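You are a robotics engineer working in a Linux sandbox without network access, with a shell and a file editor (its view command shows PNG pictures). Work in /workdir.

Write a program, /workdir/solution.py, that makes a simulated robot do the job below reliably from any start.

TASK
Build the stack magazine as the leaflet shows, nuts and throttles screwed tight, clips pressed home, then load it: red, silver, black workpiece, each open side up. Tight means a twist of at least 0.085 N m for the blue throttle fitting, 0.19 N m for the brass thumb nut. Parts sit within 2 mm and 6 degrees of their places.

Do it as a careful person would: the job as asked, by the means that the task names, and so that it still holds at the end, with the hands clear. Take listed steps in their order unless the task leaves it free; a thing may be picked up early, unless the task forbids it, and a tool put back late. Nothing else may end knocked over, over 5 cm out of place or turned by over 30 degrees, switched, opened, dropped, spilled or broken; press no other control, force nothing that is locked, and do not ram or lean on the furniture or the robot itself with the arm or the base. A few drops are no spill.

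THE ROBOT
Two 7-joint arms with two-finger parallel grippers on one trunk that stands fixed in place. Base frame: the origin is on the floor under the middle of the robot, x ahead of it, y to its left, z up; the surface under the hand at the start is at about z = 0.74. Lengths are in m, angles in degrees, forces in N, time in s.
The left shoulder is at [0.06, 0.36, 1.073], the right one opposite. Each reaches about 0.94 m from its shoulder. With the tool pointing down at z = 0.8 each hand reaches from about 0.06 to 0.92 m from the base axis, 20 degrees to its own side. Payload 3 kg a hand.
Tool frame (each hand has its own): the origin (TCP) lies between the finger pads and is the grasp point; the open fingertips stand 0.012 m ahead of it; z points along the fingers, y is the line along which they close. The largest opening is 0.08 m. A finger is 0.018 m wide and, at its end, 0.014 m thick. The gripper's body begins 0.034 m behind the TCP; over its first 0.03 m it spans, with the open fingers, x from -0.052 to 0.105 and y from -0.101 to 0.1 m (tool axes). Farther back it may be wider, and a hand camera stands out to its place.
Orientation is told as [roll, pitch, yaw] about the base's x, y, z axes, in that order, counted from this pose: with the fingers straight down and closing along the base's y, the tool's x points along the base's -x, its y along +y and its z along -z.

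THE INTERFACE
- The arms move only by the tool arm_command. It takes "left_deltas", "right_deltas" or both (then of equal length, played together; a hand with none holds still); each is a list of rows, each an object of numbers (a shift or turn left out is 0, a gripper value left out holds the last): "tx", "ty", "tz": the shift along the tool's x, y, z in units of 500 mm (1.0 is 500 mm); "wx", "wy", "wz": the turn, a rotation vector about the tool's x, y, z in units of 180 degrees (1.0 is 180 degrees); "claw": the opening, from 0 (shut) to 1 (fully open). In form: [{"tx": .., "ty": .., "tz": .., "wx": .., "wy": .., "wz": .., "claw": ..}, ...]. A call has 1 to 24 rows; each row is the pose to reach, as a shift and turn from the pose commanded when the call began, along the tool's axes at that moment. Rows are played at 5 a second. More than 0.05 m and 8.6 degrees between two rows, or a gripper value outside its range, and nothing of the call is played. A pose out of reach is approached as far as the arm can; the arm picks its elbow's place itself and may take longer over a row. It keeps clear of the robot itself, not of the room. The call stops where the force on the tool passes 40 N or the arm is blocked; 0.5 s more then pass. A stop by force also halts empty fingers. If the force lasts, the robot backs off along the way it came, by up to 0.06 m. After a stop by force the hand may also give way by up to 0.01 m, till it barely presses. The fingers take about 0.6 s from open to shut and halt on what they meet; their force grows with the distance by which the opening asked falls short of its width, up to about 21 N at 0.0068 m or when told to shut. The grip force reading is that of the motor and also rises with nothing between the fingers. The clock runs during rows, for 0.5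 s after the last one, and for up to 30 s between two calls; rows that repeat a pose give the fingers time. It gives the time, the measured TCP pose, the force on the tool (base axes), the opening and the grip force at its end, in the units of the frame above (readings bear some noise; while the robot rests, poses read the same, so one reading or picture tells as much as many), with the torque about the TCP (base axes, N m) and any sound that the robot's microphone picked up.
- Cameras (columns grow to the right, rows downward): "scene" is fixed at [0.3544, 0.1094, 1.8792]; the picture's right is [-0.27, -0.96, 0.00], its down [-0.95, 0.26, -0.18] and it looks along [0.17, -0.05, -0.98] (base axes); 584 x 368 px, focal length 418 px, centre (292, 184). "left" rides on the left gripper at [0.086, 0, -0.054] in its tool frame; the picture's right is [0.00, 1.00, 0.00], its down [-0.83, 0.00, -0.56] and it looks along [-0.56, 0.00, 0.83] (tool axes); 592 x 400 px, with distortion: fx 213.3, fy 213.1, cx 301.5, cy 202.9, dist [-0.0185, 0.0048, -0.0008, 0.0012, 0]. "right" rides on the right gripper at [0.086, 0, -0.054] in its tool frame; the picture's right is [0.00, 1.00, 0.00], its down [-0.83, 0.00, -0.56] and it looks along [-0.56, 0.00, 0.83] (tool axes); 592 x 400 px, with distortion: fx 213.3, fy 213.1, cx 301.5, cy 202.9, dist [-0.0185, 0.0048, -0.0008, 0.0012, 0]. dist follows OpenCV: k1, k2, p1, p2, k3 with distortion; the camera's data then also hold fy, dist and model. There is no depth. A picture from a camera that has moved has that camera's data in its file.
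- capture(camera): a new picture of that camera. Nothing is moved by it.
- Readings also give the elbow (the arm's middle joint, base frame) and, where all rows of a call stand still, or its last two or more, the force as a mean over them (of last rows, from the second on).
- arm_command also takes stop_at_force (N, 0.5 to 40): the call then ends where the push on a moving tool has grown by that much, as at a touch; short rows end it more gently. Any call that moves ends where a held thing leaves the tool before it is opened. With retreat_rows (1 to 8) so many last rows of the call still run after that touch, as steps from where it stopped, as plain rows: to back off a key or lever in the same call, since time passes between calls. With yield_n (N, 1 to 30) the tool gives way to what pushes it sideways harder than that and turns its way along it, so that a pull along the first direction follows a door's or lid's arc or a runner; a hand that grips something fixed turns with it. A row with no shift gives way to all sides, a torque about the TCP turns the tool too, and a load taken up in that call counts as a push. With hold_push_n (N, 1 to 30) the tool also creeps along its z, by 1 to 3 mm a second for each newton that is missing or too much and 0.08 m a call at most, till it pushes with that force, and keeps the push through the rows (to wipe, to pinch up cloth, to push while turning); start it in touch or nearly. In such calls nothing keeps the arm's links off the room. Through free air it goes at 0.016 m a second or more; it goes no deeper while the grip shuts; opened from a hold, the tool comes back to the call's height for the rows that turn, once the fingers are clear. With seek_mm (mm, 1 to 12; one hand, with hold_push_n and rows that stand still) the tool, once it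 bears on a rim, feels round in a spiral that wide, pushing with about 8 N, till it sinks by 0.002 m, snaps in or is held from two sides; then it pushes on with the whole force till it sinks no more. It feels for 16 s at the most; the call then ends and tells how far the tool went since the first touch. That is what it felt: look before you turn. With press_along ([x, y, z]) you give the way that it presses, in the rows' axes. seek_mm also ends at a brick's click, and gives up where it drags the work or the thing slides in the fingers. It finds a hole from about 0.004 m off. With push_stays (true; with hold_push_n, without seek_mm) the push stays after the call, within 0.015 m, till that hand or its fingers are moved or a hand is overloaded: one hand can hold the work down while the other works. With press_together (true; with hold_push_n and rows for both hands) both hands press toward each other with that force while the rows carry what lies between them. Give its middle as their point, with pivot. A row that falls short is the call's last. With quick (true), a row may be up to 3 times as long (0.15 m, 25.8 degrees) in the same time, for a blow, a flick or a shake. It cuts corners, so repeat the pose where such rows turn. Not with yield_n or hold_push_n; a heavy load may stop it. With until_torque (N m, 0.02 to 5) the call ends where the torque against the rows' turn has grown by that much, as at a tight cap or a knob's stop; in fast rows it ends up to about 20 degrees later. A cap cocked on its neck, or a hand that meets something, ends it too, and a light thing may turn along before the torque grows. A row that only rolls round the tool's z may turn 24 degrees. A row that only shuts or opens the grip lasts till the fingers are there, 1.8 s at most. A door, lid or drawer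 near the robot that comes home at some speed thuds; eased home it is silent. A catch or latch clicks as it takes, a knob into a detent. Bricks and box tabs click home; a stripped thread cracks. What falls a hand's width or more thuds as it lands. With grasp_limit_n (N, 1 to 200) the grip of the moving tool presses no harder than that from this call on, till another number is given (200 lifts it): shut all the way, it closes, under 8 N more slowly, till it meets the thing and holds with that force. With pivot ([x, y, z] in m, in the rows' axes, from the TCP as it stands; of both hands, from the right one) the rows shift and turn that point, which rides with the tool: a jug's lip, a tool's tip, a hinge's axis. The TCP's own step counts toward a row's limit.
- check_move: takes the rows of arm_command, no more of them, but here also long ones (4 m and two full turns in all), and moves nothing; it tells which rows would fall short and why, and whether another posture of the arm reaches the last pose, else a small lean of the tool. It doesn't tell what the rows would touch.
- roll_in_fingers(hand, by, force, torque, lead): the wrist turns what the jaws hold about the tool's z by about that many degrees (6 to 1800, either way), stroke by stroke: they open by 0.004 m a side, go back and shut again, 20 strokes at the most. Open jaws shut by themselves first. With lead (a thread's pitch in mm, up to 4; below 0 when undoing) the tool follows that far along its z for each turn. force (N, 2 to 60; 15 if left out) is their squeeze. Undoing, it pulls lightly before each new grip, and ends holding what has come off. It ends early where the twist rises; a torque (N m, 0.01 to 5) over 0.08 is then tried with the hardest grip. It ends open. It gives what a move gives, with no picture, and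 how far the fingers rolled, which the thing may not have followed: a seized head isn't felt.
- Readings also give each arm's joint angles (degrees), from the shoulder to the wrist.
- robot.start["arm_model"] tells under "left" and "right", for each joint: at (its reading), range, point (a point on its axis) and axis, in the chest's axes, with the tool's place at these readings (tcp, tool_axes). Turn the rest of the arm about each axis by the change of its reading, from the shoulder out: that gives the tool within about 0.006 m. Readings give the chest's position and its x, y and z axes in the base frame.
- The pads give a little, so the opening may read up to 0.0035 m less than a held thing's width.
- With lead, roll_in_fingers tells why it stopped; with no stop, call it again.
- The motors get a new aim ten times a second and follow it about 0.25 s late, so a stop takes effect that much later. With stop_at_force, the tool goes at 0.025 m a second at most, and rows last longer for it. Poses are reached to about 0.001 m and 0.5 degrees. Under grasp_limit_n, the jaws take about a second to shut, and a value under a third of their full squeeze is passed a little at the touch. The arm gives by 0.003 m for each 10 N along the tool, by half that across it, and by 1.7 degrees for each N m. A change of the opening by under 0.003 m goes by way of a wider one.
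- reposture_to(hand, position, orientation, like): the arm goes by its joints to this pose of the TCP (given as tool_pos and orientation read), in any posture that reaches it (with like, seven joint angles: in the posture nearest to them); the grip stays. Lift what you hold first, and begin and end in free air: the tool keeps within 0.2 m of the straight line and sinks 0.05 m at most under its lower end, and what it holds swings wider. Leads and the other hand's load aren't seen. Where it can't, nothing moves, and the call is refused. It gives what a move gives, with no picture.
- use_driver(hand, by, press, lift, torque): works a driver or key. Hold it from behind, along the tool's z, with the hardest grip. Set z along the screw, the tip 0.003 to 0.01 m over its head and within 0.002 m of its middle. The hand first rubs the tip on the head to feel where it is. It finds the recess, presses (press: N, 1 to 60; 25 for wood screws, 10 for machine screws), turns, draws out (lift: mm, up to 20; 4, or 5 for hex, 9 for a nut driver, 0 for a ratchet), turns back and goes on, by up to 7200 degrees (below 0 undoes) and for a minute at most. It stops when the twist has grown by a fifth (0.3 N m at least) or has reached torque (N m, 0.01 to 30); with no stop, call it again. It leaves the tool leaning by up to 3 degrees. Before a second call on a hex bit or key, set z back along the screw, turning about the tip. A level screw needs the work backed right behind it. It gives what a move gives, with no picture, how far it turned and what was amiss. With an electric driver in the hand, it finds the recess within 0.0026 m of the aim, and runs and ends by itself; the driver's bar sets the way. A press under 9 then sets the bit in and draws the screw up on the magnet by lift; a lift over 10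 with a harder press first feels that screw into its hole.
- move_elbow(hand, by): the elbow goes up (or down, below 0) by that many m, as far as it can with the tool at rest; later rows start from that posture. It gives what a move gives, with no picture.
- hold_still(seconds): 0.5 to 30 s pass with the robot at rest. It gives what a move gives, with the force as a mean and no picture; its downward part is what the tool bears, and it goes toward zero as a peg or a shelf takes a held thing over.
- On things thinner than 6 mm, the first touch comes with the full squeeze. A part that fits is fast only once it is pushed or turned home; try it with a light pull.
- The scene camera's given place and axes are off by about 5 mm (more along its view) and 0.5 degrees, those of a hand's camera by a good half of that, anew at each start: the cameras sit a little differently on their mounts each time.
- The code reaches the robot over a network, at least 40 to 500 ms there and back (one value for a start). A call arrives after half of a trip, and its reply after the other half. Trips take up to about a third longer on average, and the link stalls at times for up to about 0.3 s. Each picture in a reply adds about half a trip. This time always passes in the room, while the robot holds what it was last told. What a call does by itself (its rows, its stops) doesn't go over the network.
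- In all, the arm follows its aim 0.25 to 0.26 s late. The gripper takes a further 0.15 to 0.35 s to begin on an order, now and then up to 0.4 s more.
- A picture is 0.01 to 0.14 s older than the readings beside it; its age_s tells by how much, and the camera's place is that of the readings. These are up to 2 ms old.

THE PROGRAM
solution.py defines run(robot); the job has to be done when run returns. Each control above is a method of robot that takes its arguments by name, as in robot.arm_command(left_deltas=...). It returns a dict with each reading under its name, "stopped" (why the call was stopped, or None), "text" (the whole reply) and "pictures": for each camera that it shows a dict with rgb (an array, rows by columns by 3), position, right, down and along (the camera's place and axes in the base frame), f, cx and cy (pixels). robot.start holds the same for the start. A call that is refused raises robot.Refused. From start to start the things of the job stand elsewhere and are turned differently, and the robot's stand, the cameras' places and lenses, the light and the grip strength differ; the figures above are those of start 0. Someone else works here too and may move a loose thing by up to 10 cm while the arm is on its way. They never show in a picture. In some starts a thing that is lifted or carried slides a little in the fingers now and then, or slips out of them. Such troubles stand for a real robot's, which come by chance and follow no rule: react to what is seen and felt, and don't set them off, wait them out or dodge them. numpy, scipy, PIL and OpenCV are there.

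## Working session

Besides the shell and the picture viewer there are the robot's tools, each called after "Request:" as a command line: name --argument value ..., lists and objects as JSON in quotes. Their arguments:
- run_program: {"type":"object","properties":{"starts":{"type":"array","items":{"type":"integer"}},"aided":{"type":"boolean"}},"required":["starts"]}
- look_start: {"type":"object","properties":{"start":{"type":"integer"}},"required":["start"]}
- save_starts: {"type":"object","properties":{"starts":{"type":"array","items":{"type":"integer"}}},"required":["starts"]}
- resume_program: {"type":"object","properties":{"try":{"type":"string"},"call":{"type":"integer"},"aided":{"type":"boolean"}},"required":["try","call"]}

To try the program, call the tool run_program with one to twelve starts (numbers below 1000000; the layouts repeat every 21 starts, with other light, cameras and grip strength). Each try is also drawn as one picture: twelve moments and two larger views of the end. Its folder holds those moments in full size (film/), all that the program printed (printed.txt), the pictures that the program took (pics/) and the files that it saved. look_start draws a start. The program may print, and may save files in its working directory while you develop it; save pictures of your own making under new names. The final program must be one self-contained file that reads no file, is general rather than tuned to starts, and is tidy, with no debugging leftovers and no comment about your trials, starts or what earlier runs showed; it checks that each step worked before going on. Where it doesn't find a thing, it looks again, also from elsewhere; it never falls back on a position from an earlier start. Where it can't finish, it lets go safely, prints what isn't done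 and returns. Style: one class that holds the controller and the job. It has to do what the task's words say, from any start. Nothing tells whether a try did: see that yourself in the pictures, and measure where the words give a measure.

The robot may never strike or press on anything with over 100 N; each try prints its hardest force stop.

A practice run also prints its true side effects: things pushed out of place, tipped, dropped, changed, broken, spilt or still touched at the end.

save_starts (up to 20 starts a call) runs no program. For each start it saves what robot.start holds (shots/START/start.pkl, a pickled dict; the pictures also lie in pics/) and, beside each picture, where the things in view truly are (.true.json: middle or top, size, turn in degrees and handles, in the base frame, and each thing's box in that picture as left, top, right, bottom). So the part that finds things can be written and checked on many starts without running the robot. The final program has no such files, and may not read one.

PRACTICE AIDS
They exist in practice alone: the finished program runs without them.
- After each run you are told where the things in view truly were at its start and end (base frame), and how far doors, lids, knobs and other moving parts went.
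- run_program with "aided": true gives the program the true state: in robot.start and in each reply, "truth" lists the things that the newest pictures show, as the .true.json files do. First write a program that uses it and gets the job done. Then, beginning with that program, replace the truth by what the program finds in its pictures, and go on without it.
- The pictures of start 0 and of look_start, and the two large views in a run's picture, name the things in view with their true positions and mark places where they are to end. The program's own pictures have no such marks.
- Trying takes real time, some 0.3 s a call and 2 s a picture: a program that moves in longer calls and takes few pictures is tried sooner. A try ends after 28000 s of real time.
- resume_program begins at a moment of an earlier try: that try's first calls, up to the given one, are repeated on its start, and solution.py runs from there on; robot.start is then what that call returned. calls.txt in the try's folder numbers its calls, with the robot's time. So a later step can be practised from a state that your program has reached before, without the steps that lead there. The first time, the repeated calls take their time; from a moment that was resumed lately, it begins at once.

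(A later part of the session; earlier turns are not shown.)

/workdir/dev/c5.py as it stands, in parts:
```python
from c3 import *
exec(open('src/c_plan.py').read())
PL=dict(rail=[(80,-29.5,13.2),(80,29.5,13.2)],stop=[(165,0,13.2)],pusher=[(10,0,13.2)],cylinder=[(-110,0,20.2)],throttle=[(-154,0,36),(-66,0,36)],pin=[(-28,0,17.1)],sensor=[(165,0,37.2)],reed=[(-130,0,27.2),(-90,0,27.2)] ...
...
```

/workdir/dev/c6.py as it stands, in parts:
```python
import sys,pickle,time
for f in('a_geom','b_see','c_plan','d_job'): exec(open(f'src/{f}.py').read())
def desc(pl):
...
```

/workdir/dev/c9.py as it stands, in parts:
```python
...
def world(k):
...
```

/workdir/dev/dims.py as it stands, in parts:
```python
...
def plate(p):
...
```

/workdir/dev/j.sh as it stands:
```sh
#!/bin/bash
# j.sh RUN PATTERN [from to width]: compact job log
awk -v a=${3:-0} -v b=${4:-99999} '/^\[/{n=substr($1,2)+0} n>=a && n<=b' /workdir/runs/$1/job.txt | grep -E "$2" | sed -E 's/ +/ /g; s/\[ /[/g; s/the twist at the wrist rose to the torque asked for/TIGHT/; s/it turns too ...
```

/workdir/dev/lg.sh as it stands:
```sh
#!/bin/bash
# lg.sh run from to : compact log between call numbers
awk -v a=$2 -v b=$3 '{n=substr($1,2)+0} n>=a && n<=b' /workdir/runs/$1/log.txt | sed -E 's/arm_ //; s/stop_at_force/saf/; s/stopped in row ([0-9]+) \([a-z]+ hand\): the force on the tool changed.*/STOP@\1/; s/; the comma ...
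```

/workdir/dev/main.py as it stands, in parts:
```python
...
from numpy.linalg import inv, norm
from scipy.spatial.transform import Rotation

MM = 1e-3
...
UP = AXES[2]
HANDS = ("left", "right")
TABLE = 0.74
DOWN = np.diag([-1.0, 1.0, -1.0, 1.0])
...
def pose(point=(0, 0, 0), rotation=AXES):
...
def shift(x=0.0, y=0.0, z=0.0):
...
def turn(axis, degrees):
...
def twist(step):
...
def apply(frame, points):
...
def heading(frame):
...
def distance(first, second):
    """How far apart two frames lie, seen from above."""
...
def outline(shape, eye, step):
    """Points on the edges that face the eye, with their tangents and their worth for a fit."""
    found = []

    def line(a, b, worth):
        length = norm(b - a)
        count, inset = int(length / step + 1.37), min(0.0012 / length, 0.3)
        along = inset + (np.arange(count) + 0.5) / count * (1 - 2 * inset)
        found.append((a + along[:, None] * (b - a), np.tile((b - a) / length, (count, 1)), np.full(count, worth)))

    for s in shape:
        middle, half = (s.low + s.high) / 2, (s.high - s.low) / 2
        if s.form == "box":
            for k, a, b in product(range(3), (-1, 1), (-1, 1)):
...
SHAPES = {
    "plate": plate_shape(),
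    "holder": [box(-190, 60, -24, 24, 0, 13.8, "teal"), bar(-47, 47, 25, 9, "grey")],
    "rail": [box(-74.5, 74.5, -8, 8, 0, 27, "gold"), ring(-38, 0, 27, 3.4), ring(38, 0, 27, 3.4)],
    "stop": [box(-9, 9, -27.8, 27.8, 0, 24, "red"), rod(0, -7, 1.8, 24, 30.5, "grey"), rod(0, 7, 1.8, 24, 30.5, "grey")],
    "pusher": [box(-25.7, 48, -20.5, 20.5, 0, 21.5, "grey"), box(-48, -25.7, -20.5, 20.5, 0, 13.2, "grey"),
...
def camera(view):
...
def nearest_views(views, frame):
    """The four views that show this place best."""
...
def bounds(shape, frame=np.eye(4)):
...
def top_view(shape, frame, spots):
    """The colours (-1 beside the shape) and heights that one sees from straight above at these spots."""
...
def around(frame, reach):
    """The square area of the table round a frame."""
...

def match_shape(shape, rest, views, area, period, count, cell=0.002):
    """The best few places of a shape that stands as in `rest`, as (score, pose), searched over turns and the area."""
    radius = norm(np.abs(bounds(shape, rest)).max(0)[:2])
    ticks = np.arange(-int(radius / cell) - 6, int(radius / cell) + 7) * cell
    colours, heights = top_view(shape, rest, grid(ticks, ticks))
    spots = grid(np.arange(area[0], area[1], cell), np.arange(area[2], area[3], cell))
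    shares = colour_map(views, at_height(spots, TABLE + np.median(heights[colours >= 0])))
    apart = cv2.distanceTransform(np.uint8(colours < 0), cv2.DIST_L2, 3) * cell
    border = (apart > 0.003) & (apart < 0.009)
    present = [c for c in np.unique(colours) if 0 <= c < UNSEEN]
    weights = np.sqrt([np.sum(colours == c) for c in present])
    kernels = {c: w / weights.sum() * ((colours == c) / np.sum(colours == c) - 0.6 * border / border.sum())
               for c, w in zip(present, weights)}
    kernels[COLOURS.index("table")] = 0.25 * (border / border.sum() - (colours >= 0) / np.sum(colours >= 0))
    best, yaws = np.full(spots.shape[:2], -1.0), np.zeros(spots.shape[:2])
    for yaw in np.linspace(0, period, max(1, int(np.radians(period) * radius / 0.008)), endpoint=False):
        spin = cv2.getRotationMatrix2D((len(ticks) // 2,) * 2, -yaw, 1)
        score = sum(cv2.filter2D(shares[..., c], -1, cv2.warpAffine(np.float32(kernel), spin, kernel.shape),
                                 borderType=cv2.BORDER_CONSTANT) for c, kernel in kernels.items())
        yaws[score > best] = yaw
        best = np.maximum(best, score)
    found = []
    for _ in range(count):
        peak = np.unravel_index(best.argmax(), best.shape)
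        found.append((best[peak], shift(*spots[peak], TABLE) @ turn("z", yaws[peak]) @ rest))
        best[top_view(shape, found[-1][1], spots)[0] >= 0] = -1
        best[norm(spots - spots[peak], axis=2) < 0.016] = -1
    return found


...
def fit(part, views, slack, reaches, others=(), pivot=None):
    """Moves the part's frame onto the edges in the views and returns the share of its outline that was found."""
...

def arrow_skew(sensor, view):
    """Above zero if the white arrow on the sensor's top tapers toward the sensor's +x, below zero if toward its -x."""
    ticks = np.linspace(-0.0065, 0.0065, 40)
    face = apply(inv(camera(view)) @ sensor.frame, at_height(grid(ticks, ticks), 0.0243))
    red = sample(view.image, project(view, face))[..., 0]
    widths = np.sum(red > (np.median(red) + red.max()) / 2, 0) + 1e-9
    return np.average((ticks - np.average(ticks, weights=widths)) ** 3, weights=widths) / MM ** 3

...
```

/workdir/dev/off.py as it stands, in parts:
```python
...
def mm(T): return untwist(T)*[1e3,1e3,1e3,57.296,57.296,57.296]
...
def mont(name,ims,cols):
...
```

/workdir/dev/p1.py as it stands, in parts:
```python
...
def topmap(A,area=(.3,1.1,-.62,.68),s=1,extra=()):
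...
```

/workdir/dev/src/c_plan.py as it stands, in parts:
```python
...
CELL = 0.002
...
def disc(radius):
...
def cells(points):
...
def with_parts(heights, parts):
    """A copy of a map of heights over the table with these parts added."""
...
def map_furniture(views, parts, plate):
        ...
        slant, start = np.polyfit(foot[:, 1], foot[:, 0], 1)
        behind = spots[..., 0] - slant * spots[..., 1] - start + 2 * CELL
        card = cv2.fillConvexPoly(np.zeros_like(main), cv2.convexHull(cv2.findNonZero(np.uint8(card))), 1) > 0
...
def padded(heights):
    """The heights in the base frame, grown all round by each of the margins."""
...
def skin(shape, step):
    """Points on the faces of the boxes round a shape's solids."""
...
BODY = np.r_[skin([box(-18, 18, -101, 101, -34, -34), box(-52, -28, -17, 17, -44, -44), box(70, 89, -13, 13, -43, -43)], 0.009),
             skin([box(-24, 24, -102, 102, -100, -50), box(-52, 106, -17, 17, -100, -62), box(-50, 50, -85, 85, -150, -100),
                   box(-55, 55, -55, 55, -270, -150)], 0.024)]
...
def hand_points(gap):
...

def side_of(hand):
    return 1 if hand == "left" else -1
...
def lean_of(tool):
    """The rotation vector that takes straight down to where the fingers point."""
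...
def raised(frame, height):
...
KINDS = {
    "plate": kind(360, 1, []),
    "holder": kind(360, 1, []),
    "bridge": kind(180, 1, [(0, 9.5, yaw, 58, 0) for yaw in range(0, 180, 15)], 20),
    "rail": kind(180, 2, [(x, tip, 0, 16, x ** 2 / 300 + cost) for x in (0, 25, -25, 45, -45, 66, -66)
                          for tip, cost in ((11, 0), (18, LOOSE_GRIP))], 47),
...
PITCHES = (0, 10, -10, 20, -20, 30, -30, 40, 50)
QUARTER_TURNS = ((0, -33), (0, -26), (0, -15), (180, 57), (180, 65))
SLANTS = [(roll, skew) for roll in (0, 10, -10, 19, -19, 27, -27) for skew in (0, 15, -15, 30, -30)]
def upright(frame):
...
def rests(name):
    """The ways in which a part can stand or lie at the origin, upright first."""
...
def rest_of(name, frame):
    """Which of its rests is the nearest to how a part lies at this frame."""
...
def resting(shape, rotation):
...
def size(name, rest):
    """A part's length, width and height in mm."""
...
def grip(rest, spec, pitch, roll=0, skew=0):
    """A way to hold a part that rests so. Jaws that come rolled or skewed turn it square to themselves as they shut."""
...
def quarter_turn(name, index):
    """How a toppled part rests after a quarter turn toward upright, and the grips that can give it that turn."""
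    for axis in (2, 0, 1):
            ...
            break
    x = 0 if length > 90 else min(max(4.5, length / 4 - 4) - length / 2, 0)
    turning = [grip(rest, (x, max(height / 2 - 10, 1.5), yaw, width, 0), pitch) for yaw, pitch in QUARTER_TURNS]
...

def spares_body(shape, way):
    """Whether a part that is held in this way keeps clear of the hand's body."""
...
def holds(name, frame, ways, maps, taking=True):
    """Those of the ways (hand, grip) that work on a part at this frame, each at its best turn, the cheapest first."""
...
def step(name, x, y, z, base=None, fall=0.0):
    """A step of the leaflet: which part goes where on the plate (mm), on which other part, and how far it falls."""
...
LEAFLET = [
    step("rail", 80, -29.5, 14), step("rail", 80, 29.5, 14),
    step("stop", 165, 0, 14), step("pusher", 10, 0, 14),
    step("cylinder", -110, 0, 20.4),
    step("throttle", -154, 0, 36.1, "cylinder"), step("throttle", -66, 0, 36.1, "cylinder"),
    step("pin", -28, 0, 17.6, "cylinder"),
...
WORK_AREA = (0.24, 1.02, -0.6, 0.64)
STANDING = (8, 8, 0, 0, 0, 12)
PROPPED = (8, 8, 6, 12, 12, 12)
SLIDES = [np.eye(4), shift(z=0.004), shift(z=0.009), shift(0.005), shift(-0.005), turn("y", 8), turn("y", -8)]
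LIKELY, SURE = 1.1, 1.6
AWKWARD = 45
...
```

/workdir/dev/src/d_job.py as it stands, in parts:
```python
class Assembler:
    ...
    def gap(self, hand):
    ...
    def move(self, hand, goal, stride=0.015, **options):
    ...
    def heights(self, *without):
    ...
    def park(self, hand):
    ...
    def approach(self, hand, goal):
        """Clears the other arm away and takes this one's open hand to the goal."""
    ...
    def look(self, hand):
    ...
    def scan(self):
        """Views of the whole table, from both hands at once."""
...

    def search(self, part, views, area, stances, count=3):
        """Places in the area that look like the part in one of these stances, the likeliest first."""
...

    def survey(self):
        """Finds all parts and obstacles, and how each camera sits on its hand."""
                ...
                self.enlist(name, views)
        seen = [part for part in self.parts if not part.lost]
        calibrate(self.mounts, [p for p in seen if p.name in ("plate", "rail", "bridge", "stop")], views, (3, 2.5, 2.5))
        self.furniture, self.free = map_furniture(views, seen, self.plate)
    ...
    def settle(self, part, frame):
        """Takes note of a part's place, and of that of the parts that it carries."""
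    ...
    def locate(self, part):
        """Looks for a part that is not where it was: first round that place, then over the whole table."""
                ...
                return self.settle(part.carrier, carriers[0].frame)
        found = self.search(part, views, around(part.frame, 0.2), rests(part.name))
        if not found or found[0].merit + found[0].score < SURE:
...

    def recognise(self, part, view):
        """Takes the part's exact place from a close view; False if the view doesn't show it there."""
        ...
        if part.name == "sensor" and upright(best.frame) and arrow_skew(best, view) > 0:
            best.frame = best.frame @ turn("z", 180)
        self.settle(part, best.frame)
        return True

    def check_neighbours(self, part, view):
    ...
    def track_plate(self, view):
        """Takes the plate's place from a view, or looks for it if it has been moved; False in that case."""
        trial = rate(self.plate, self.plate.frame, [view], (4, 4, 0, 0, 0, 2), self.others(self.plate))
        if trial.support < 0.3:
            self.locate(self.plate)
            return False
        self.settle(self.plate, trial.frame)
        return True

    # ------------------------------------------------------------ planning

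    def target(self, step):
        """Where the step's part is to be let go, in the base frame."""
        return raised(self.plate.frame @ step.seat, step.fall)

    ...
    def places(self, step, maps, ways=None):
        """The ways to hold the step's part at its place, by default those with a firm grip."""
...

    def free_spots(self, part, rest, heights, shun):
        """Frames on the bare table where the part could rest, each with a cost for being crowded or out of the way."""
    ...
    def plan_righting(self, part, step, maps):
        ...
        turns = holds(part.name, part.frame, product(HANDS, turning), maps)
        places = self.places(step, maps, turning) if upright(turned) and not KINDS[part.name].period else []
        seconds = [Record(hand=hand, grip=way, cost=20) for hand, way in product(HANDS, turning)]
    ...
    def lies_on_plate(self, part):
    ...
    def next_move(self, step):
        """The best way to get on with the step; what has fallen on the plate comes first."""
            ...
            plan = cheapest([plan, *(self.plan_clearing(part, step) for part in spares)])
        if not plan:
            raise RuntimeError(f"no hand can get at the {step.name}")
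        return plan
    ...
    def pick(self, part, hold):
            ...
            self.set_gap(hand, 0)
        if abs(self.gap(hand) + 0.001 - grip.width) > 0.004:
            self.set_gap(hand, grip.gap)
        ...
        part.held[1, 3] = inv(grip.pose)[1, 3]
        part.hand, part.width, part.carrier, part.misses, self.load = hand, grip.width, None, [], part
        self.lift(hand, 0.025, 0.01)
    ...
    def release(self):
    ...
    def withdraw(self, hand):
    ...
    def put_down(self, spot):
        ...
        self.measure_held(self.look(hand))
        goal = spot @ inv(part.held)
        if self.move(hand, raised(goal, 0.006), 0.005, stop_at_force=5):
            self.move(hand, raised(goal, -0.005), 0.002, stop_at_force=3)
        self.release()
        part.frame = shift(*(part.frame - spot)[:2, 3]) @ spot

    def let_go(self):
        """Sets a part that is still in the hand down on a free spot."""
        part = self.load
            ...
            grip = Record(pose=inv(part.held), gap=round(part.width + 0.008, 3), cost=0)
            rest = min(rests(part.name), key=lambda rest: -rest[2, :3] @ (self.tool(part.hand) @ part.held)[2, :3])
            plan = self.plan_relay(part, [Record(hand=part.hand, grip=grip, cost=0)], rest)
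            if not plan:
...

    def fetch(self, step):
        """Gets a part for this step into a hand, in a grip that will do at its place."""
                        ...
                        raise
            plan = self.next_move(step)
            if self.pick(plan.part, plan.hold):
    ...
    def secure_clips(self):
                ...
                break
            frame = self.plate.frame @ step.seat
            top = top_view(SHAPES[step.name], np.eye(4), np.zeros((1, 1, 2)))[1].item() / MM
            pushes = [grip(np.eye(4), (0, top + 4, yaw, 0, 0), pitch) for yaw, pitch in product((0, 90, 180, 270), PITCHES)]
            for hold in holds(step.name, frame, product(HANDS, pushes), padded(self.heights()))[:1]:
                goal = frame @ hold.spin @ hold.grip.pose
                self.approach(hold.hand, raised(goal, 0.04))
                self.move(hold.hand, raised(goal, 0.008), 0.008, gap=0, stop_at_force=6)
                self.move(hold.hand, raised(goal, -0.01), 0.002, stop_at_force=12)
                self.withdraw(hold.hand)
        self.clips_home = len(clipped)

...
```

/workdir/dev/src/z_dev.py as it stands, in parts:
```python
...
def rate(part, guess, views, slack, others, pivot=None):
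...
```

View /workdir/runs/019_start17/film.png

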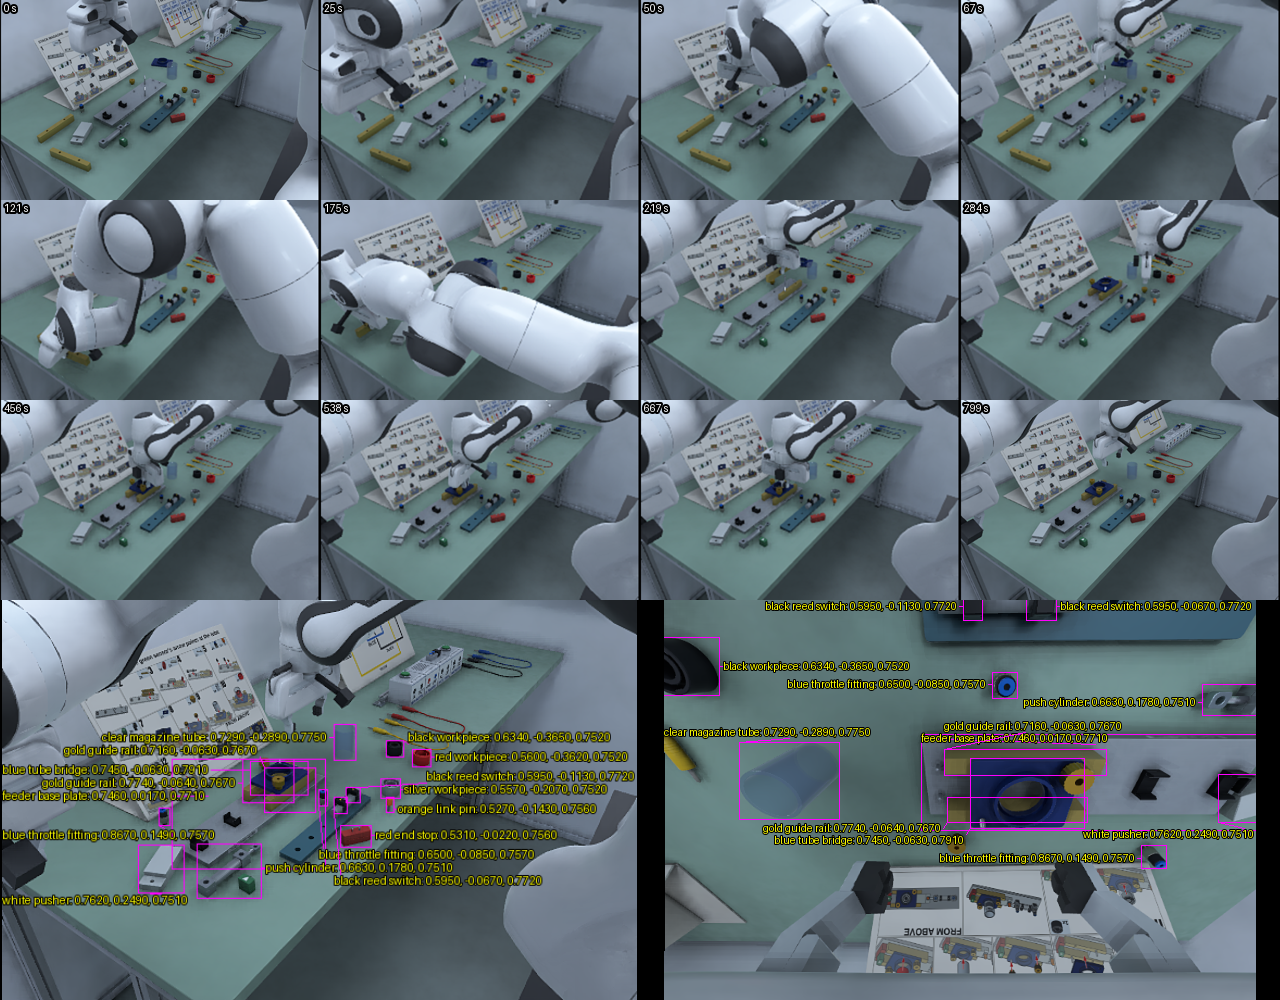

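```bash
cd /workdir/dev; cat e4.py; ./lg.sh 018_start0 104 114 300; grep -c crack ../runs/*/log.txt | grep -v ':0'; ./lg.sh 017_start0 293 294 400;  ./lg.sh 017_start0 319 319 400
```

```text
def body(A):
    A.survey()
    for i in (4,5,6,0,1,11,12,13):
        st=LEAFLET[i]
        A.persist(A.mount,st); A.persist(A.secure_clips)
        if i in (6,13):
            k=KINDS[st.name]; t=k.torque
            hand=nearer_hand(A.target(st)[:3,3])
            T=A.tool(hand); g=raised(T,A.target(st)[2,3]+k.turn_at-T[2,3])
            A.move(hand,raised(g,.007),.005,gap=(k.grips[0][3]+12)*MM,stop_at_force=6); A.move(hand,g,.003,stop_at_force=6)
            for f in (1.4,2,3):
                job('  try',t*f)
                r=A.call('roll_in_fingers',hand=hand,by=300,torque=t*f,lead=.8)
                job('  yaws',[(q['name'][:8],q['yaw']) for q in r.get('truth',[]) if 'thrott' in q['name'] or 'nut' in q['name']])
                if 'asked' not in (r['stopped'] or ''): break
            A.set_gap(hand,.04); A.withdraw(hand); A.secure_clips()
[104] 384s l 1 saf: 6 at [699.3 141.9 799.6] [0.2 0. 172.2] F [-0.3,0.3,0.4] M [-0.01,0.0,0.0] gap 28.2 0.0 | q 
[105] 398s roll l 0 by: 720,torque: 0.115,lead: 0.8 at [698.9 141.9 799.5] [0.1 0. 169.1] F [-0.3,-0.2,-0.1] M [0.0,-0.01,0.02] gap 28.2 0.0 fingers rolled: 2.0 strokes: 2 stopped: the twist at the wrist rose to the torque asked for | q [-10,50,34,95,-36,46,-151]
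[105] ## roll 2.0 2 [698.9 141.9 799.5] the twist at the wrist rose to the torque asked for 
[106] 398s l 1 gap: 28.0 at [698.9 141.9 799.5] [0.1 0. 169.1] F [-0.4,0.0,0.0] M [0.02,-0.04,0.01] gap 28.2 0.1 | q 
[107] 400s l 4 at [697.9 142.2 829.8] [0.1 0. 169.1] F [-0.3,-0.5,-0.7] M [0.01,-0.01,0.01] gap 28.2 0.1 | q 
[108] 401s l 3 gap: 80.0 at [699.3 141.4 861.6] [0.1 0.1 169.1] F [0.0,-0.6,0.1] M [0.0,0.02,0.02] gap 79.9 0.0 | q 
[109] ## plate plate s0.67 c0.96 d [0.3 -0.1 -0. -0. -0. 0.1]
[109] ## inspect throttle s0.70 c0.81 d [-0.3 0.1 -0.4 -0. 0.2 -0. ]
[110] 405s l 11 saf: 6,gap: 28.0 at [698.6 141.1 805.7] [0.1 0.1 169.1] F [0.3,0.2,0.1] M [0.01,0.03,0.01] gap 28.0 0.0 | q [-11,50,34,95,-36,47,-152]
[111] 406s l 3 saf: 6 at [700.5 141.7 799.3] [0.1 0. 169.1] F [0.9,-0.1,0.1] M [0.0,-0.01,0.01] gap 28.0 0.1 | q 
[111] ## try 0.161
[112] 437s roll l 0 by: 300,torque: 0.161,lead: 0.8 at [699.4 141.9 800.3] [0.1 0.1 -130.9] F [-0.4,-0.5,0.0] M [0.01,0.0,-0.02] gap 28.1 0.0 fingers rolled: 300.0 strokes: 3 | q [-2,46,23,96,-25,43,-97]
[112] ## roll 300.0 3 [699.4 141.9 800.3] 
[112] ## yaws [(blue thr,-159.0),(blue thr,-47.0)]
[113] 439s l 1 gap: 40.0 at [699.4 141.9 800.3] [0.1 0.1 -130.9] F [0.2,-0.4,-0.3] M [0.01,0.06,-0.01] gap 39.8 0.1 | q 
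[114] 440s l 4 at [700.2 141.3 829.9] [0.1 0.2 -130.9] F [0.7,-0.2,0.7] M [-0.01,-0.01,-0.04] gap 39.8 0.1 | q 
[293] 977s roll l 0 by: 1440,torque: 0.25,lead: 0.8 at [668.2 34.2 820.4] [-0.6 1.3 114.8] F [0.1,-0.2,-1.3] M [0.02,0.0,0.0] gap 38.2 0.0 fingers rolled: 900.0 strokes: 6 | q [-7,53,42,92,-43,51,-193]
[293] ## roll 900.0 z 820.4 
[294] 1019s roll l 0 by: 1440,torque: 0.25,lead: 0.8 at [668.9 34.5 819.4] [0. -1. -65.8] F [0.0,-0.3,-0.3] M [0.01,0.0,-0.02] gap 38.0 0.1 fingers rolled: 208.0 strokes: 4 stopped: it turns too hard,or the strokes slip,at about 0.21 N m | q [17,44,12,93,-12,43,-31]
[294] ## roll 208.0 z 819.4 it turns too hard,or the strokes slip,at about 0.21 N m 
[319] 1581s roll l 0 by: 1440,torque: 0.25,lead: 0.8 at [665.6 34.1 819.5] [0.1 0. -153.9] F [0.3,1.1,-0.4] M [-0.01,0.02,-0.01] gap 37.6 0.0 fingers rolled: 605.0 strokes: 8 stopped: it turns too hard,or the strokes slip,at about 0.22 N m | q [4,47,28,93,-28,47,-110]
[319] ## roll 605.0 z 819.5 it turns too hard,or the strokes slip,at about 0.22 N m 
```

```bash
cd /workdir/dev; ./j.sh 018_start3 '.' 294 316 130; ./lg.sh 018_start3 296 313 200 | grep -v '##'
```

```text
[294] roll 720.0 5 [751.8 -66.1 815.9]
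[297] !! screw the nut did not come tight
[297] == 6 nut t=1792
[306] !located plate [778.8 -22. 740. ] -86 ['[778.8 -22. 740. ] -86 m0.59 s0.52 c0.90', '[945.5 0.9 740. ] -85 m0.46 s0.16 c0.27'
[306] !plate plate s0.52 c0.90 d [-1.7 1.1 0. 0. -0. 0.5]
[306] inspect nut s0.80 c0.78 d [0.6 -0.8 -1.7 -0. 0. 0. ]
[312] roll 0.0 0 [761.2 -65. 822.4] the jaws are shut, and hold nothing
[315] roll 0.0 0 [761.4 -65.1 822.4] the jaws are shut, and hold nothing
[296] 1790s r 4 at [752. -66.5 845.6] [0.1 0.7 -64.5] F [0.3,-0.3,-1.0] M [0.0,0.0,0.03] gap 36.1 0.1 | q 
[297] 1792s r 3 gap: 80.0 at [751.9 -66.8 876.5] [0.1 0.7 -64.5] F [0.9,-1.1,0.3] M [0.02,0.02,-0.03] gap 79.8 0.1 | q 
[298] 1797s r 23 gap: 80.0 at [761.9 -64.6 884. ] [-0.1 0. 67.9] F [1.0,0.6,-0.2] M [-0.01,0.0,0.01] gap 79.8 0.1 | q [14,52,13,68,-11,61,-40]
[301] 1802s r 15 gap: 80.0 at [705.6 70. 910.9] [0.2 0.2 0.1] F [-0.5,-0.7,0.2] M [0.0,0.01,0.01] gap 79.8 0.1 | q [32,53,2,60,-2,67,34]
[303] 1805s r 7 gap: 80.0 at [756.1 -20.2 910. ] [0.2 0.2 0.1] F [-0.4,0.5,-0.2] M [0.01,0.03,-0.03] gap 79.8 0.0 | q [25,53,2,61,-1,66,26]
[305] 1808s r 6 gap: 80.0 at [754.3 -109.2 910.7] [-0.4 -0.2 -0.4] F [-0.6,0.3,0.4] M [-0.02,0.03,0.03] gap 79.8 0.1 | q [19,44,1,77,-1,59,21]
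[307] 1815s r 14 gap: 80.0 at [761.8 -64.4 846.1] [-0.1 -0.2 67.9] F [0.0,-0.1,-0.3] M [-0.01,-0.04,-0.01] gap 79.8 0.1 | q [15,55,12,68,-12,58,-40]
[308] 1817s r 5 saf: 6,gap: 36.2 at [761.5 -65.1 822.3] [-0.1 -0.2 67.9] F [-0.9,-0.4,-0.4] M [0.03,0.01,-0.02] gap 36.0 0.1 | q 
[309] 1818s r 3 saf: 6 at [761.4 -65.1 822.4] [0. -0.2 68. ] F [-0.7,-0.7,0.5] M [0.02,0.02,0.02] gap 36.0 0.1 STOP@3
[310] 1820s r 4 saf: 6 at [761.6 -65.2 822.3] [-0.1 0.3 67.9] F [0.0,0.1,0.6] M [0.04,-0.02,-0.01] gap 36.0 0.1 STOP@4
[311] 1821s r 4 saf: 6 at [761.5 -65.1 822.3] [0. 0.3 68. ] F [0.0,-0.8,1.2] M [-0.02,0.01,0.03] gap 36.1 0.0 STOP@4
[312] 1826s roll r 0 by: 720,torque: 0.24,lead: 0.8 at [761.2 -65. 822.4] [0. 0.3 68. ] F [-0.3,-0.1,-0.1] M [0.0,0.02,-0.03] gap 0.0 0.2 fingers rolled: 0.0 strokes: 0 stopped: the jaws are shut,and 
[313] 1827s r 4 saf: 6 at [761.2 -65.1 822.4] [0. 0.3 68. ] F [-0.3,-0.1,0.7] M [0.01,0.02,-0.01] gap 0.0 0.0 STOP@3
```

```bash
cd /workdir/dev; cp -r src old/v6; python - <<'E'
import re
p='src/c_plan.py'; s=open(p).read()
old=s[s.index("    x = 0 if length > 90 else min(max(4.5"):s.index("def spares_body")]
new='''    on_end = not KINDS[name].period and abs(rest[2, 2]) > 0.5
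    x = 0 if length > 90 else -4 if on_end else max(1.5, length / 4 - 6) - length / 2
    turning = [grip(rest, (x, max(height / 2 - 10, 1.5), yaw, width, 0), pitch) for yaw, pitch in QUARTER_TURNS]
    turning = [way for way in turning if spares_body(SHAPES[name], way)]
    turned = resting(SHAPES[name], pose(rotation=np.rint((turn("y", 90) @ rest)[:3, :3])))
    lowest = max((apply(turned @ way.pose, hand_points(way.gap))[:, 2].min() for way in turning[:1]), default=1)
    return raised(turned, max(0.0025 - lowest, 0)), turning


'''
s=s.replace(old,new)
s=s.replace('''    """How a toppled part rests after a quarter turn toward upright, and the grips that can give it that turn."""''','''    """How a toppled part is let go after a quarter turn toward upright, and the grips that can give it that turn."""''')
s=s.replace("QUARTER_TURNS = ((0, -33), (0, -26), (0, -15), (180, 57), (180, 65))","QUARTER_TURNS = ((0, -34), (0, -26), (0, -15), (180, 56), (180, 65))")
open(p,'w').write(s)
E
export OMP_NUM_THREADS=1 OPENBLAS_NUM_THREADS=1; cat > p5.py <<'E'
from off import *
for name in KINDS:
    if not KINDS[name].grips or 'silver' in name or 'black' in name: continue
    for i in range(1,len(rests(name))):
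        turned,T=quarter_turn(name,i); o=[]
        for g in T[:2]:
            r=[]
            for F in (rests(name)[i],turned):
                tool=F@g.pose; P=apply(tool,hand_points(g.gap)); n=len(BODY)
                r.append(f'{np.degrees(norm(lean_of(tool))):.0f}:{P[:-n,2].min()*1e3:.1f},{P[-n:,2].min()*1e3:.1f}')
            o.append('>'.join(r))
        print(name[:6],i,'->',rest_of(name,turned),size(name,rests(name)[i]).round(),f'fall {bounds(SHAPES[name],turned)[0][2]*1e3:.0f}',' '.join(o))
E
python p5.py; cat > p6.py <<'E'
from c9 import *
A=world(15); print(mm(A.plate.frame), heading(A.plate.frame))
maps=padded(with_parts(A.furniture,[A.plate]))
for st in LEAFLET: print(st.name,len(A.places(st,maps)),end='; ')
side=np.sign(A.plate.frame[0,1])
for v in (.058,.062,.066):
    hooks=[grip(np.eye(4),(0,5,yaw,0,0),pitch) for yaw,pitch in product((0,90,180,270),PITCHES)]
    frame=A.plate.frame@shift(y=side*v)
    H=holds('plate',frame,product(HANDS,hooks),padded(A.heights()))
    print(v,[(h.hand,round(h.cost,1),mm(frame@h.grip.pose@DOWN).round()) for h in H[:3]])
mont('m',[topmap(A,s=2)],1)
E
python p6.py
```

```text
bridge 1 -> 2 [ 20.  78. 102.] fall 0 56:41.0,36.7>34:49.5,50.4 65:41.0,25.7>25:49.8,65.9
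bridge 2 -> 1 [102.  20.  78.] fall 0 
bridge 3 -> 2 [102.  78.  20.] fall 0 34:1.5,2.4>56:50.3,46.0 26:1.5,15.9>64:51.2,37.1
rail 1 -> 0 [ 27.  16. 149.] fall 0 56:64.5,60.2>34:10.5,11.4 65:64.5,49.2>25:10.8,26.9
rail 2 -> 1 [149.  27.  16.] fall 0 34:1.5,2.4>56:60.3,56.0 26:1.5,15.9>64:61.2,47.1
cylind 1 -> 0 [ 22.  22. 145.] fall 0 56:62.5,58.2>34:5.5,6.4 65:62.5,47.2>25:5.8,21.9
cylind 2 -> 3 [145.  22.  22.] fall 0 34:1.5,2.4>56:58.3,54.0 26:1.5,15.9>64:59.2,45.1
cylind 3 -> 0 [ 22.  22. 145.] fall 0 56:62.5,58.2>34:5.5,6.4 65:62.5,47.2>25:5.8,21.9
cylind 4 -> 3 [145.  22.  22.] fall 0 34:1.5,2.4>56:58.3,54.0 26:1.5,15.9>64:59.2,45.1
cylind 5 -> 3 [145.  22.  22.] fall 0 34:1.5,2.4>56:58.3,54.0 26:1.5,15.9>64:59.2,45.1
pusher 1 -> 0 [22. 41. 96.] fall 1 34:38.0,38.9>56:6.8,2.5 56:38.0,33.7>34:6.0,6.9
pusher 2 -> 3 [96. 22. 41.] fall 0 34:10.5,11.4>56:33.8,29.5 26:10.5,24.9>64:34.7,20.6
pusher 3 -> 0 [22. 41. 96.] fall 1 34:38.0,38.9>56:6.8,2.5 56:38.0,33.7>34:6.0,6.9
pusher 4 -> 3 [96. 22. 41.] fall 0 34:10.5,11.4>56:33.8,29.5 26:10.5,24.9>64:34.7,20.6
pusher 5 -> 3 [96. 41. 22.] fall 0 34:1.5,2.4>56:33.8,29.5 26:1.5,15.9>64:34.7,20.6
tube 1 -> 0 [70. 50. 50.] fall 0 34:14.8,15.7>56:44.3,40.0 26:14.8,29.2>64:45.2,31.1
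red wo 1 -> 0 [25. 40. 40.] fall 0 34:9.8,10.7>56:9.3,5.0 26:9.8,24.2>64:10.2,-3.9
red wo 2 -> 1 [40. 40. 25.] fall 0 34:2.5,3.4>56:9.6,5.3 26:2.5,16.9>64:10.5,-3.6
stop 1 -> 0 [30. 56. 18.] fall 0 34:1.5,2.4>56:14.7,10.4 26:1.5,15.9>64:15.5,1.4
stop 2 -> 0 [18. 31. 56.] fall 0 34:17.8,18.7>56:14.7,10.4 26:17.8,32.2>64:15.5,1.4
stop 3 -> 1 [18. 56. 31.] fall 5 34:5.3,6.1>56:6.8,2.5 26:5.3,19.6>64:7.7,-6.4
nut 1 -> 0 [21. 24. 24.] fall 2 34:2.1,3.0>56:6.8,2.5 26:2.1,16.5>64:7.7,-6.4
nut 2 -> 1 [24. 24. 21.] fall 5 34:1.5,2.4>56:6.8,2.5 26:1.5,15.9>64:7.7,-6.4
thrott 1 -> 0 [35. 16. 16.] fall 0 34:1.5,2.4>56:18.1,13.7 26:1.5,15.9>64:18.9,4.8
thrott 2 -> 1 [16. 16. 35.] fall 9 34:7.5,8.4>56:6.8,2.5 26:7.5,21.9>64:7.7,-6.4
sensor 1 -> 0 [24. 25. 19.] fall 0 34:1.5,2.4>56:8.8,4.5 26:1.5,15.9>64:9.7,-4.4
sensor 2 -> 0 [19. 25. 25.] fall 0 34:2.6,3.5>56:8.8,4.5 26:2.6,17.0>64:9.7,-4.4
sensor 3 -> 0 [24. 25. 19.] fall 0 34:1.5,2.4>56:8.8,4.5 26:1.5,15.9>64:9.7,-4.4
sensor 4 -> 0 [19. 25. 25.] fall 0 34:2.6,3.5>56:8.8,4.5 26:2.6,17.0>64:9.7,-4.4
sensor 5 -> 3 [19. 25. 24.] fall 4 34:2.2,3.1>56:6.8,2.5 26:2.2,16.6>64:7.7,-6.4
pin 1 -> 0 [31. 14. 14.] fall 0 34:1.5,2.4>56:15.1,10.7 26:1.5,15.9>64:15.9,1.8
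pin 2 -> 1 [14. 14. 31.] fall 10 34:5.5,6.4>56:6.8,2.5 26:5.5,19.9>64:7.7,-6.4
reed 1 -> 0 [23. 24. 11.] fall 0 34:1.5,2.4>56:7.2,2.9 26:1.5,15.9>64:8.1,-6.0
reed 2 -> 0 [11. 23. 24.] fall 0 34:1.9,2.8>56:7.2,2.9 26:1.9,16.3>64:8.1,-6.0
reed 3 -> 1 [11. 24. 23.] fall 11 34:1.5,2.4>56:6.8,2.5 26:1.5,15.9>64:7.7,-6.4
[746.1  -21.13 740.     0.     0.   -90.85] -90.84989779194392
rail 52; rail 0; stop 19; pusher 29; cylinder 9; throttle 15; throttle 18; pin 18; sensor 18; reed 9; reed 10; bridge 126; nut 18; nut 13; tube 17; red workpiece 17; silver workpiece 17; black workpiece 17; 0.058 [('right', np.float64(6.4), array([804., -22., 759.,  -0., -20.,  -1.])), ('right', np.float64(6.6), array([804., -22., 759., -31.,   0., 176.])), ('right', np.float64(7.3), array([804., -22., 760., -46.,   0., 173.]))]
0.062 [('right', np.float64(6.7), array([808., -22., 759.,  -0., -20.,  -1.])), ('right', np.float64(6.8), array([808., -22., 759., -31.,   0., 176.])), ('right', np.float64(7.3), array([808., -22., 760., -46.,   0., 173.]))]
0.066 [('right', np.float64(3.9), array([812., -22., 759.,  -0., -20.,  -1.])), ('right', np.float64(4.4), array([812., -22., 760., -46.,   0., 173.])), ('left', np.float64(5.5), array([812., -22., 760., -46.,   0., 173.]))]
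```

```bash
cd /workdir/dev; python - <<'E'
def sub(p,old,new,cnt=1):
    s=open(p).read(); assert s.count(old)>=1,(p,old[:60]); open(p,'w').write(s.replace(old,new,cnt))
def between(p,a,b,new):
    s=open(p).read(); i=s.index(a); j=s.index(b,i); open(p,'w').write(s[:i]+new+s[j:])
A,B,C,D=(f'src/{f}.py' for f in('a_geom','b_see','c_plan','d_job'))
sub(A,"from scipy.spatial.transform","from scipy.optimize import linprog\nfrom scipy.spatial.transform")
sub(C,"- start + 2 * CELL","- start + 0.007")

# ---- matching on a mask
between(B,"def match_shape(","    radius = norm(",'''def match_shape(shape, rest, views, area, period, count, cell, possible):
    """The best few places of a shape that stands as in `rest`, as (score, pose), among the possible spots of the area."""
''')
sub(B,"""    found = []
    for _ in range(count):
        peak = np.unravel_index(best.argmax(), best.shape)
""","""    best[~possible(spots)], found = -1, []
    while len(found) < count and best.max() > -1:
        peak = np.unravel_index(best.argmax(), best.shape)
""")
sub(B,'''def arrow_skew(''','''def open_end_found(workpiece, view):
    """The workpiece's frame, turned over if the end that faces the camera is not as the frame has it."""
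    flip = shift(z=bounds(workpiece.shape)[1][2]) @ turn("x", 180)
    facing = max((workpiece.frame, workpiece.frame @ flip), key=lambda frame: (inv(frame) @ camera(view))[2, 3])
    rim = Record(name=workpiece.name, shape=workpiece.shape[1:], frame=facing)
    return facing if fit(rim, [view], (0.3, 0.3, 0, 0, 0, 0), (2.5, 2.5)) > 0.25 else facing @ flip


def arrow_skew(''')
sub(C,'''def side_of(hand):''','''def laid_on(shape, frame, heights):
    """The frame, lowered and tilted until the shape rests on these heights over the table."""
    points = apply(frame, skin(shape, 0.004))
    middle = points.mean(0)
    levers = np.c_[np.ones(len(points)), (points - middle)[:, :2]]
    lack = TABLE + heights[cells(points)] - points[:, 2]
    rise, along_x, along_y = linprog([1, 0, 0], -levers, -lack, bounds=[(None, None), (-0.5, 0.5), (-0.5, 0.5)]).x
    if lack.max() - rise < 0.002:
        return raised(frame, lack.max())
    return twist(np.r_[middle + UP * rise, along_y, -along_x, 0]) @ shift(*-middle) @ frame


def side_of(hand):''')

between(D,"    def search(","    def survey(",'''    def search(self, part, views, area, stances, count=3, levels=(0,), hints=()):
        """Places that look like the part, the likeliest first: in the area, in these stances and at these levels."""
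        others = [p for p in self.parts if p is not part and not p.lost]
        below = np.float32(with_parts(np.zeros_like(self.furniture), [p for p in others if p.carrier is not part]))
        below, nearby = cv2.erode(below, disc(1)), cv2.dilate(below, disc(6))
        cell, guesses = 0.002 if KINDS[part.name].grips else 0.004, [(0.5, hint) for hint in hints]
        for stance, level in product(stances, levels):
            guesses += match_shape(part.shape, raised(stance, level), views, area,
                                   KINDS[part.name].period if upright(stance) else 360, count - bool(level), cell,
                                   lambda spots: nearby[cells(spots)] > level - 0.01)
        ruled_out = part.misses + [p.frame for p in others if p.name == part.name]
        ruled_out += [self.plate.frame @ step.seat for step in self.done if step.name == part.name]
        found = []
        for score, frame in guesses:
            frame = laid_on(part.shape, frame, below) if len(levels) > 1 else frame
            propped = bounds(part.shape, frame)[0][2] > TABLE + 0.001 or np.abs(frame[2, :3]).max() < 0.9999
            slack = STANDING if upright(frame) and not propped else PROPPED
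            trial = rate(part, frame, nearest_views(views, frame), slack, others)
            trial.score = score - 0.15 * propped - 0.15 * (not upright(frame))
            if all(norm((trial.frame - place)[:3, 3]) > 0.012 for place in ruled_out):
                found.append(trial)
        return sorted(found, key=lambda trial: -trial.merit - trial.score)

''')
sub(D,'''        seen = [part for part in self.parts if not part.lost]
        calibrate''','''        self.find_lost()
        seen = [part for part in self.parts if not part.lost]
        calibrate''')
between(D,"        found = self.search(part, views, around(part.frame, 0.2)","    def recognise(",'''        stances, hints = [np.eye(4)], []
        if KINDS[part.name].grips:
            stances = rests(part.name)
            hints = [shift(x, y) @ part.frame for x, y in product((0, -0.009, 0.009), repeat=2) if self.lies_on_plate(part)]
        levels = LEVELS if KINDS[part.name].grips else (0,)
        found = self.search(part, views, around(part.frame, 0.2), stances, 3, levels, hints)
        if not found or found[0].merit + found[0].score < SURE:
            for hand in HANDS:
                self.park(hand)
            found += self.search(part, views + self.scan(), WORK_AREA, stances, 3, levels)
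        best = max(found, key=lambda trial: trial.merit + trial.score, default=None)
        if best and best.merit + best.score > LIKELY:
            self.settle(part, best.frame)
            part.carrier = None

    def find_lost(self):
        for part in self.parts:
            if part.lost:
                self.locate(part)
        if self.plate.lost:
            raise RuntimeError("the plate is not to be seen")

''')
sub(D,'''            best.frame = best.frame @ turn("z", 180)
        self.settle''','''            best.frame = best.frame @ turn("z", 180)
        if part.name.endswith("workpiece"):
            best.frame = open_end_found(best, view)
        self.settle''')
between(D,'''        trial = rate(self.plate, self.plate.frame, [view], (4, 4''',"    # ------------------------------------------------------------ planning",'''        trial = rate(self.plate, self.plate.frame, [view], (4, 4, 0, 0, 0, 2), self.others(self.plate))
        if trial.support < 0.5 or distance(trial.frame, self.plate.frame) > 0.002:
            again = [rate(self.plate, trial.frame @ nudge, [view], (4, 4, 0, 0, 0, 2), self.others(self.plate)) for nudge in NUDGES]
            trial = max([trial] + again, key=lambda trial: trial.support)
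        if trial.support < 0.3:
            self.plate.lost = True
            self.find_lost()
            return False
        self.settle(self.plate, trial.frame)
        return True

''')
sub(C,"LIKELY, SURE =",'''NUDGES = [np.eye(4), shift(0.007), shift(-0.007), shift(y=0.007), shift(y=-0.007), turn("z", 3), turn("z", -3)]
LEVELS = (0, 0.014, 0.028, 0.044)
LIKELY, SURE =''')
sub(D,"if upright(turned) and not KINDS[part.name].period else []","if upright(turned) and not (KINDS[part.name].period or step.fall) else []")

# ---- picking, setting down
sub(D,'''        if abs(self.gap(hand) + 0.001 - grip.width) > 0.004:''','''        width = self.gap(hand) + 0.001
        if not -0.004 - 0.004 * (not upright(part.frame)) < width - grip.width < 0.004:''')
sub(D,"hand, grip.width, None, [], part","hand, width, None, [], part")
between(D,"        goal = spot @ inv(part.held)\n","    def let_go(",'''        goal = spot @ inv(part.held)
        room = apply(goal, hand_points(round(part.width, 3)))[:, 2].min() - TABLE - 0.001
        if self.move(hand, raised(goal, 0.006), 0.005, stop_at_force=5):
            self.move(hand, raised(goal, -min(room, 0.005)), 0.002, stop_at_force=3)
        self.release()
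        part.frame = shift(*(part.frame - spot)[:2, 3], TABLE - bounds(part.shape, spot)[0][2]) @ spot

''')
sub(D,'''            rest = min(rests(part.name), key=lambda rest: -rest[2, :3] @ (self.tool(part.hand) @ part.held)[2, :3])
''','''            rest = rests(part.name)[rest_of(part.name, self.tool(part.hand) @ part.held)]
''')
between(D,"    def fetch(","            plan = self.next_move(step)",'''    def draw_plate_near(self):
        """Hooks shut fingertips behind the plate and pulls it a little toward the robot."""
        behind = self.plate.frame @ shift(y=0.066 * np.sign(self.plate.frame[0, 1]))
        for hand, goal in self.fingertip_poses("plate", behind, 5)[:1]:
            self.approach(hand, raised(goal, 0.05))
            self.move(hand, raised(goal, 0.02), 0.008, gap=0, stop_at_force=6)
            self.move(hand, goal, 0.004, stop_at_force=6)
            self.move(hand, shift(-0.035) @ goal, 0.003, stop_at_force=20)
            self.plate.frame = shift(min((self.tool(hand) - goal)[0, 3] + 0.01, 0)) @ self.plate.frame
            self.move(hand, shift(0.005) @ self.tool(hand))
            self.withdraw(hand)
            self.track_plate(self.look(hand))

    def fetch(self, step):
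        """Gets a part for this step into a hand, in a grip that will do at its place."""
        for _ in range(12):
            self.find_lost()
            if self.plate.frame[0, 3] > 0.7 and not self.places(step, padded(with_parts(self.furniture, [self.plate]))):
                self.draw_plate_near()
''')
sub(D,'''    def free_spots(self''','''    def fingertip_poses(self, name, frame, height):
        """Hands and poses, the best first, that put shut fingertips so many mm over the frame of a part."""
        ways = [grip(np.eye(4), (0, height, yaw, 0, 0), pitch) for yaw, pitch in product((0, 90, 180, 270), PITCHES)]
        return [(hold.hand, frame @ hold.spin @ hold.grip.pose)
                for hold in holds(name, frame, product(HANDS, ways), padded(self.heights()))]

    def free_spots(self''')
between(D,"            frame = self.plate.frame @ step.seat\n            top =","        self.clips_home = len(clipped)",'''            top = top_view(SHAPES[step.name], np.eye(4), np.zeros((1, 1, 2)))[1].item() / MM
            for hand, goal in self.fingertip_poses(step.name, self.plate.frame @ step.seat, top + 4)[:1]:
                self.approach(hand, raised(goal, 0.04))
                self.move(hand, raised(goal, 0.008), 0.008, gap=0, stop_at_force=6)
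                self.move(hand, raised(goal, -0.01), 0.002, stop_at_force=12)
                self.withdraw(hand)
''')
sub(D,'''        if not plan:
            raise RuntimeError(f"no hand can get at the {step.name}")''','''        if not plan:
            raise RuntimeError(f"no hand can get at the {step.name}" if spares else f"no {step.name} is to be seen")''')
E
grep -n "def screw" -A 95 src/d_job.py | head -5; grep -n "turn_at\|torque" src/c_plan.py
```

```text
595:    def screw(self, part, step):
596-        """Turns a nut or a throttle on its thread until the twist has twice reached its torque; returns the hand."""
597-        kind, hand = KINDS[part.name], nearer_hand(part.frame[:3, 3])
598-        point = np.r_[part.frame[:2, 3], self.target(step)[2, 3] + kind.turn_at]
599-        outward = np.cross(point - shoulder(hand), UP)
209:def kind(period, count, grips, entry=0.0, clips=False, thread=0.0, torque=0.0, turn_at=0.0, relay=8):
214:    `turn_at` mm over its seat.
218:                  torque=torque, turn_at=turn_at * MM, relay=relay)
245:    "nut": kind(0, 2, [(0, 14.5, 0, 24.2, 0)], 11.5, thread=5.9, torque=0.21, turn_at=26.7),
246:    "throttle": kind(0, 2, [(0, 16, 0, 16, 0)], 6.3, thread=2.3, torque=0.11, turn_at=23.5, relay=30),
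```

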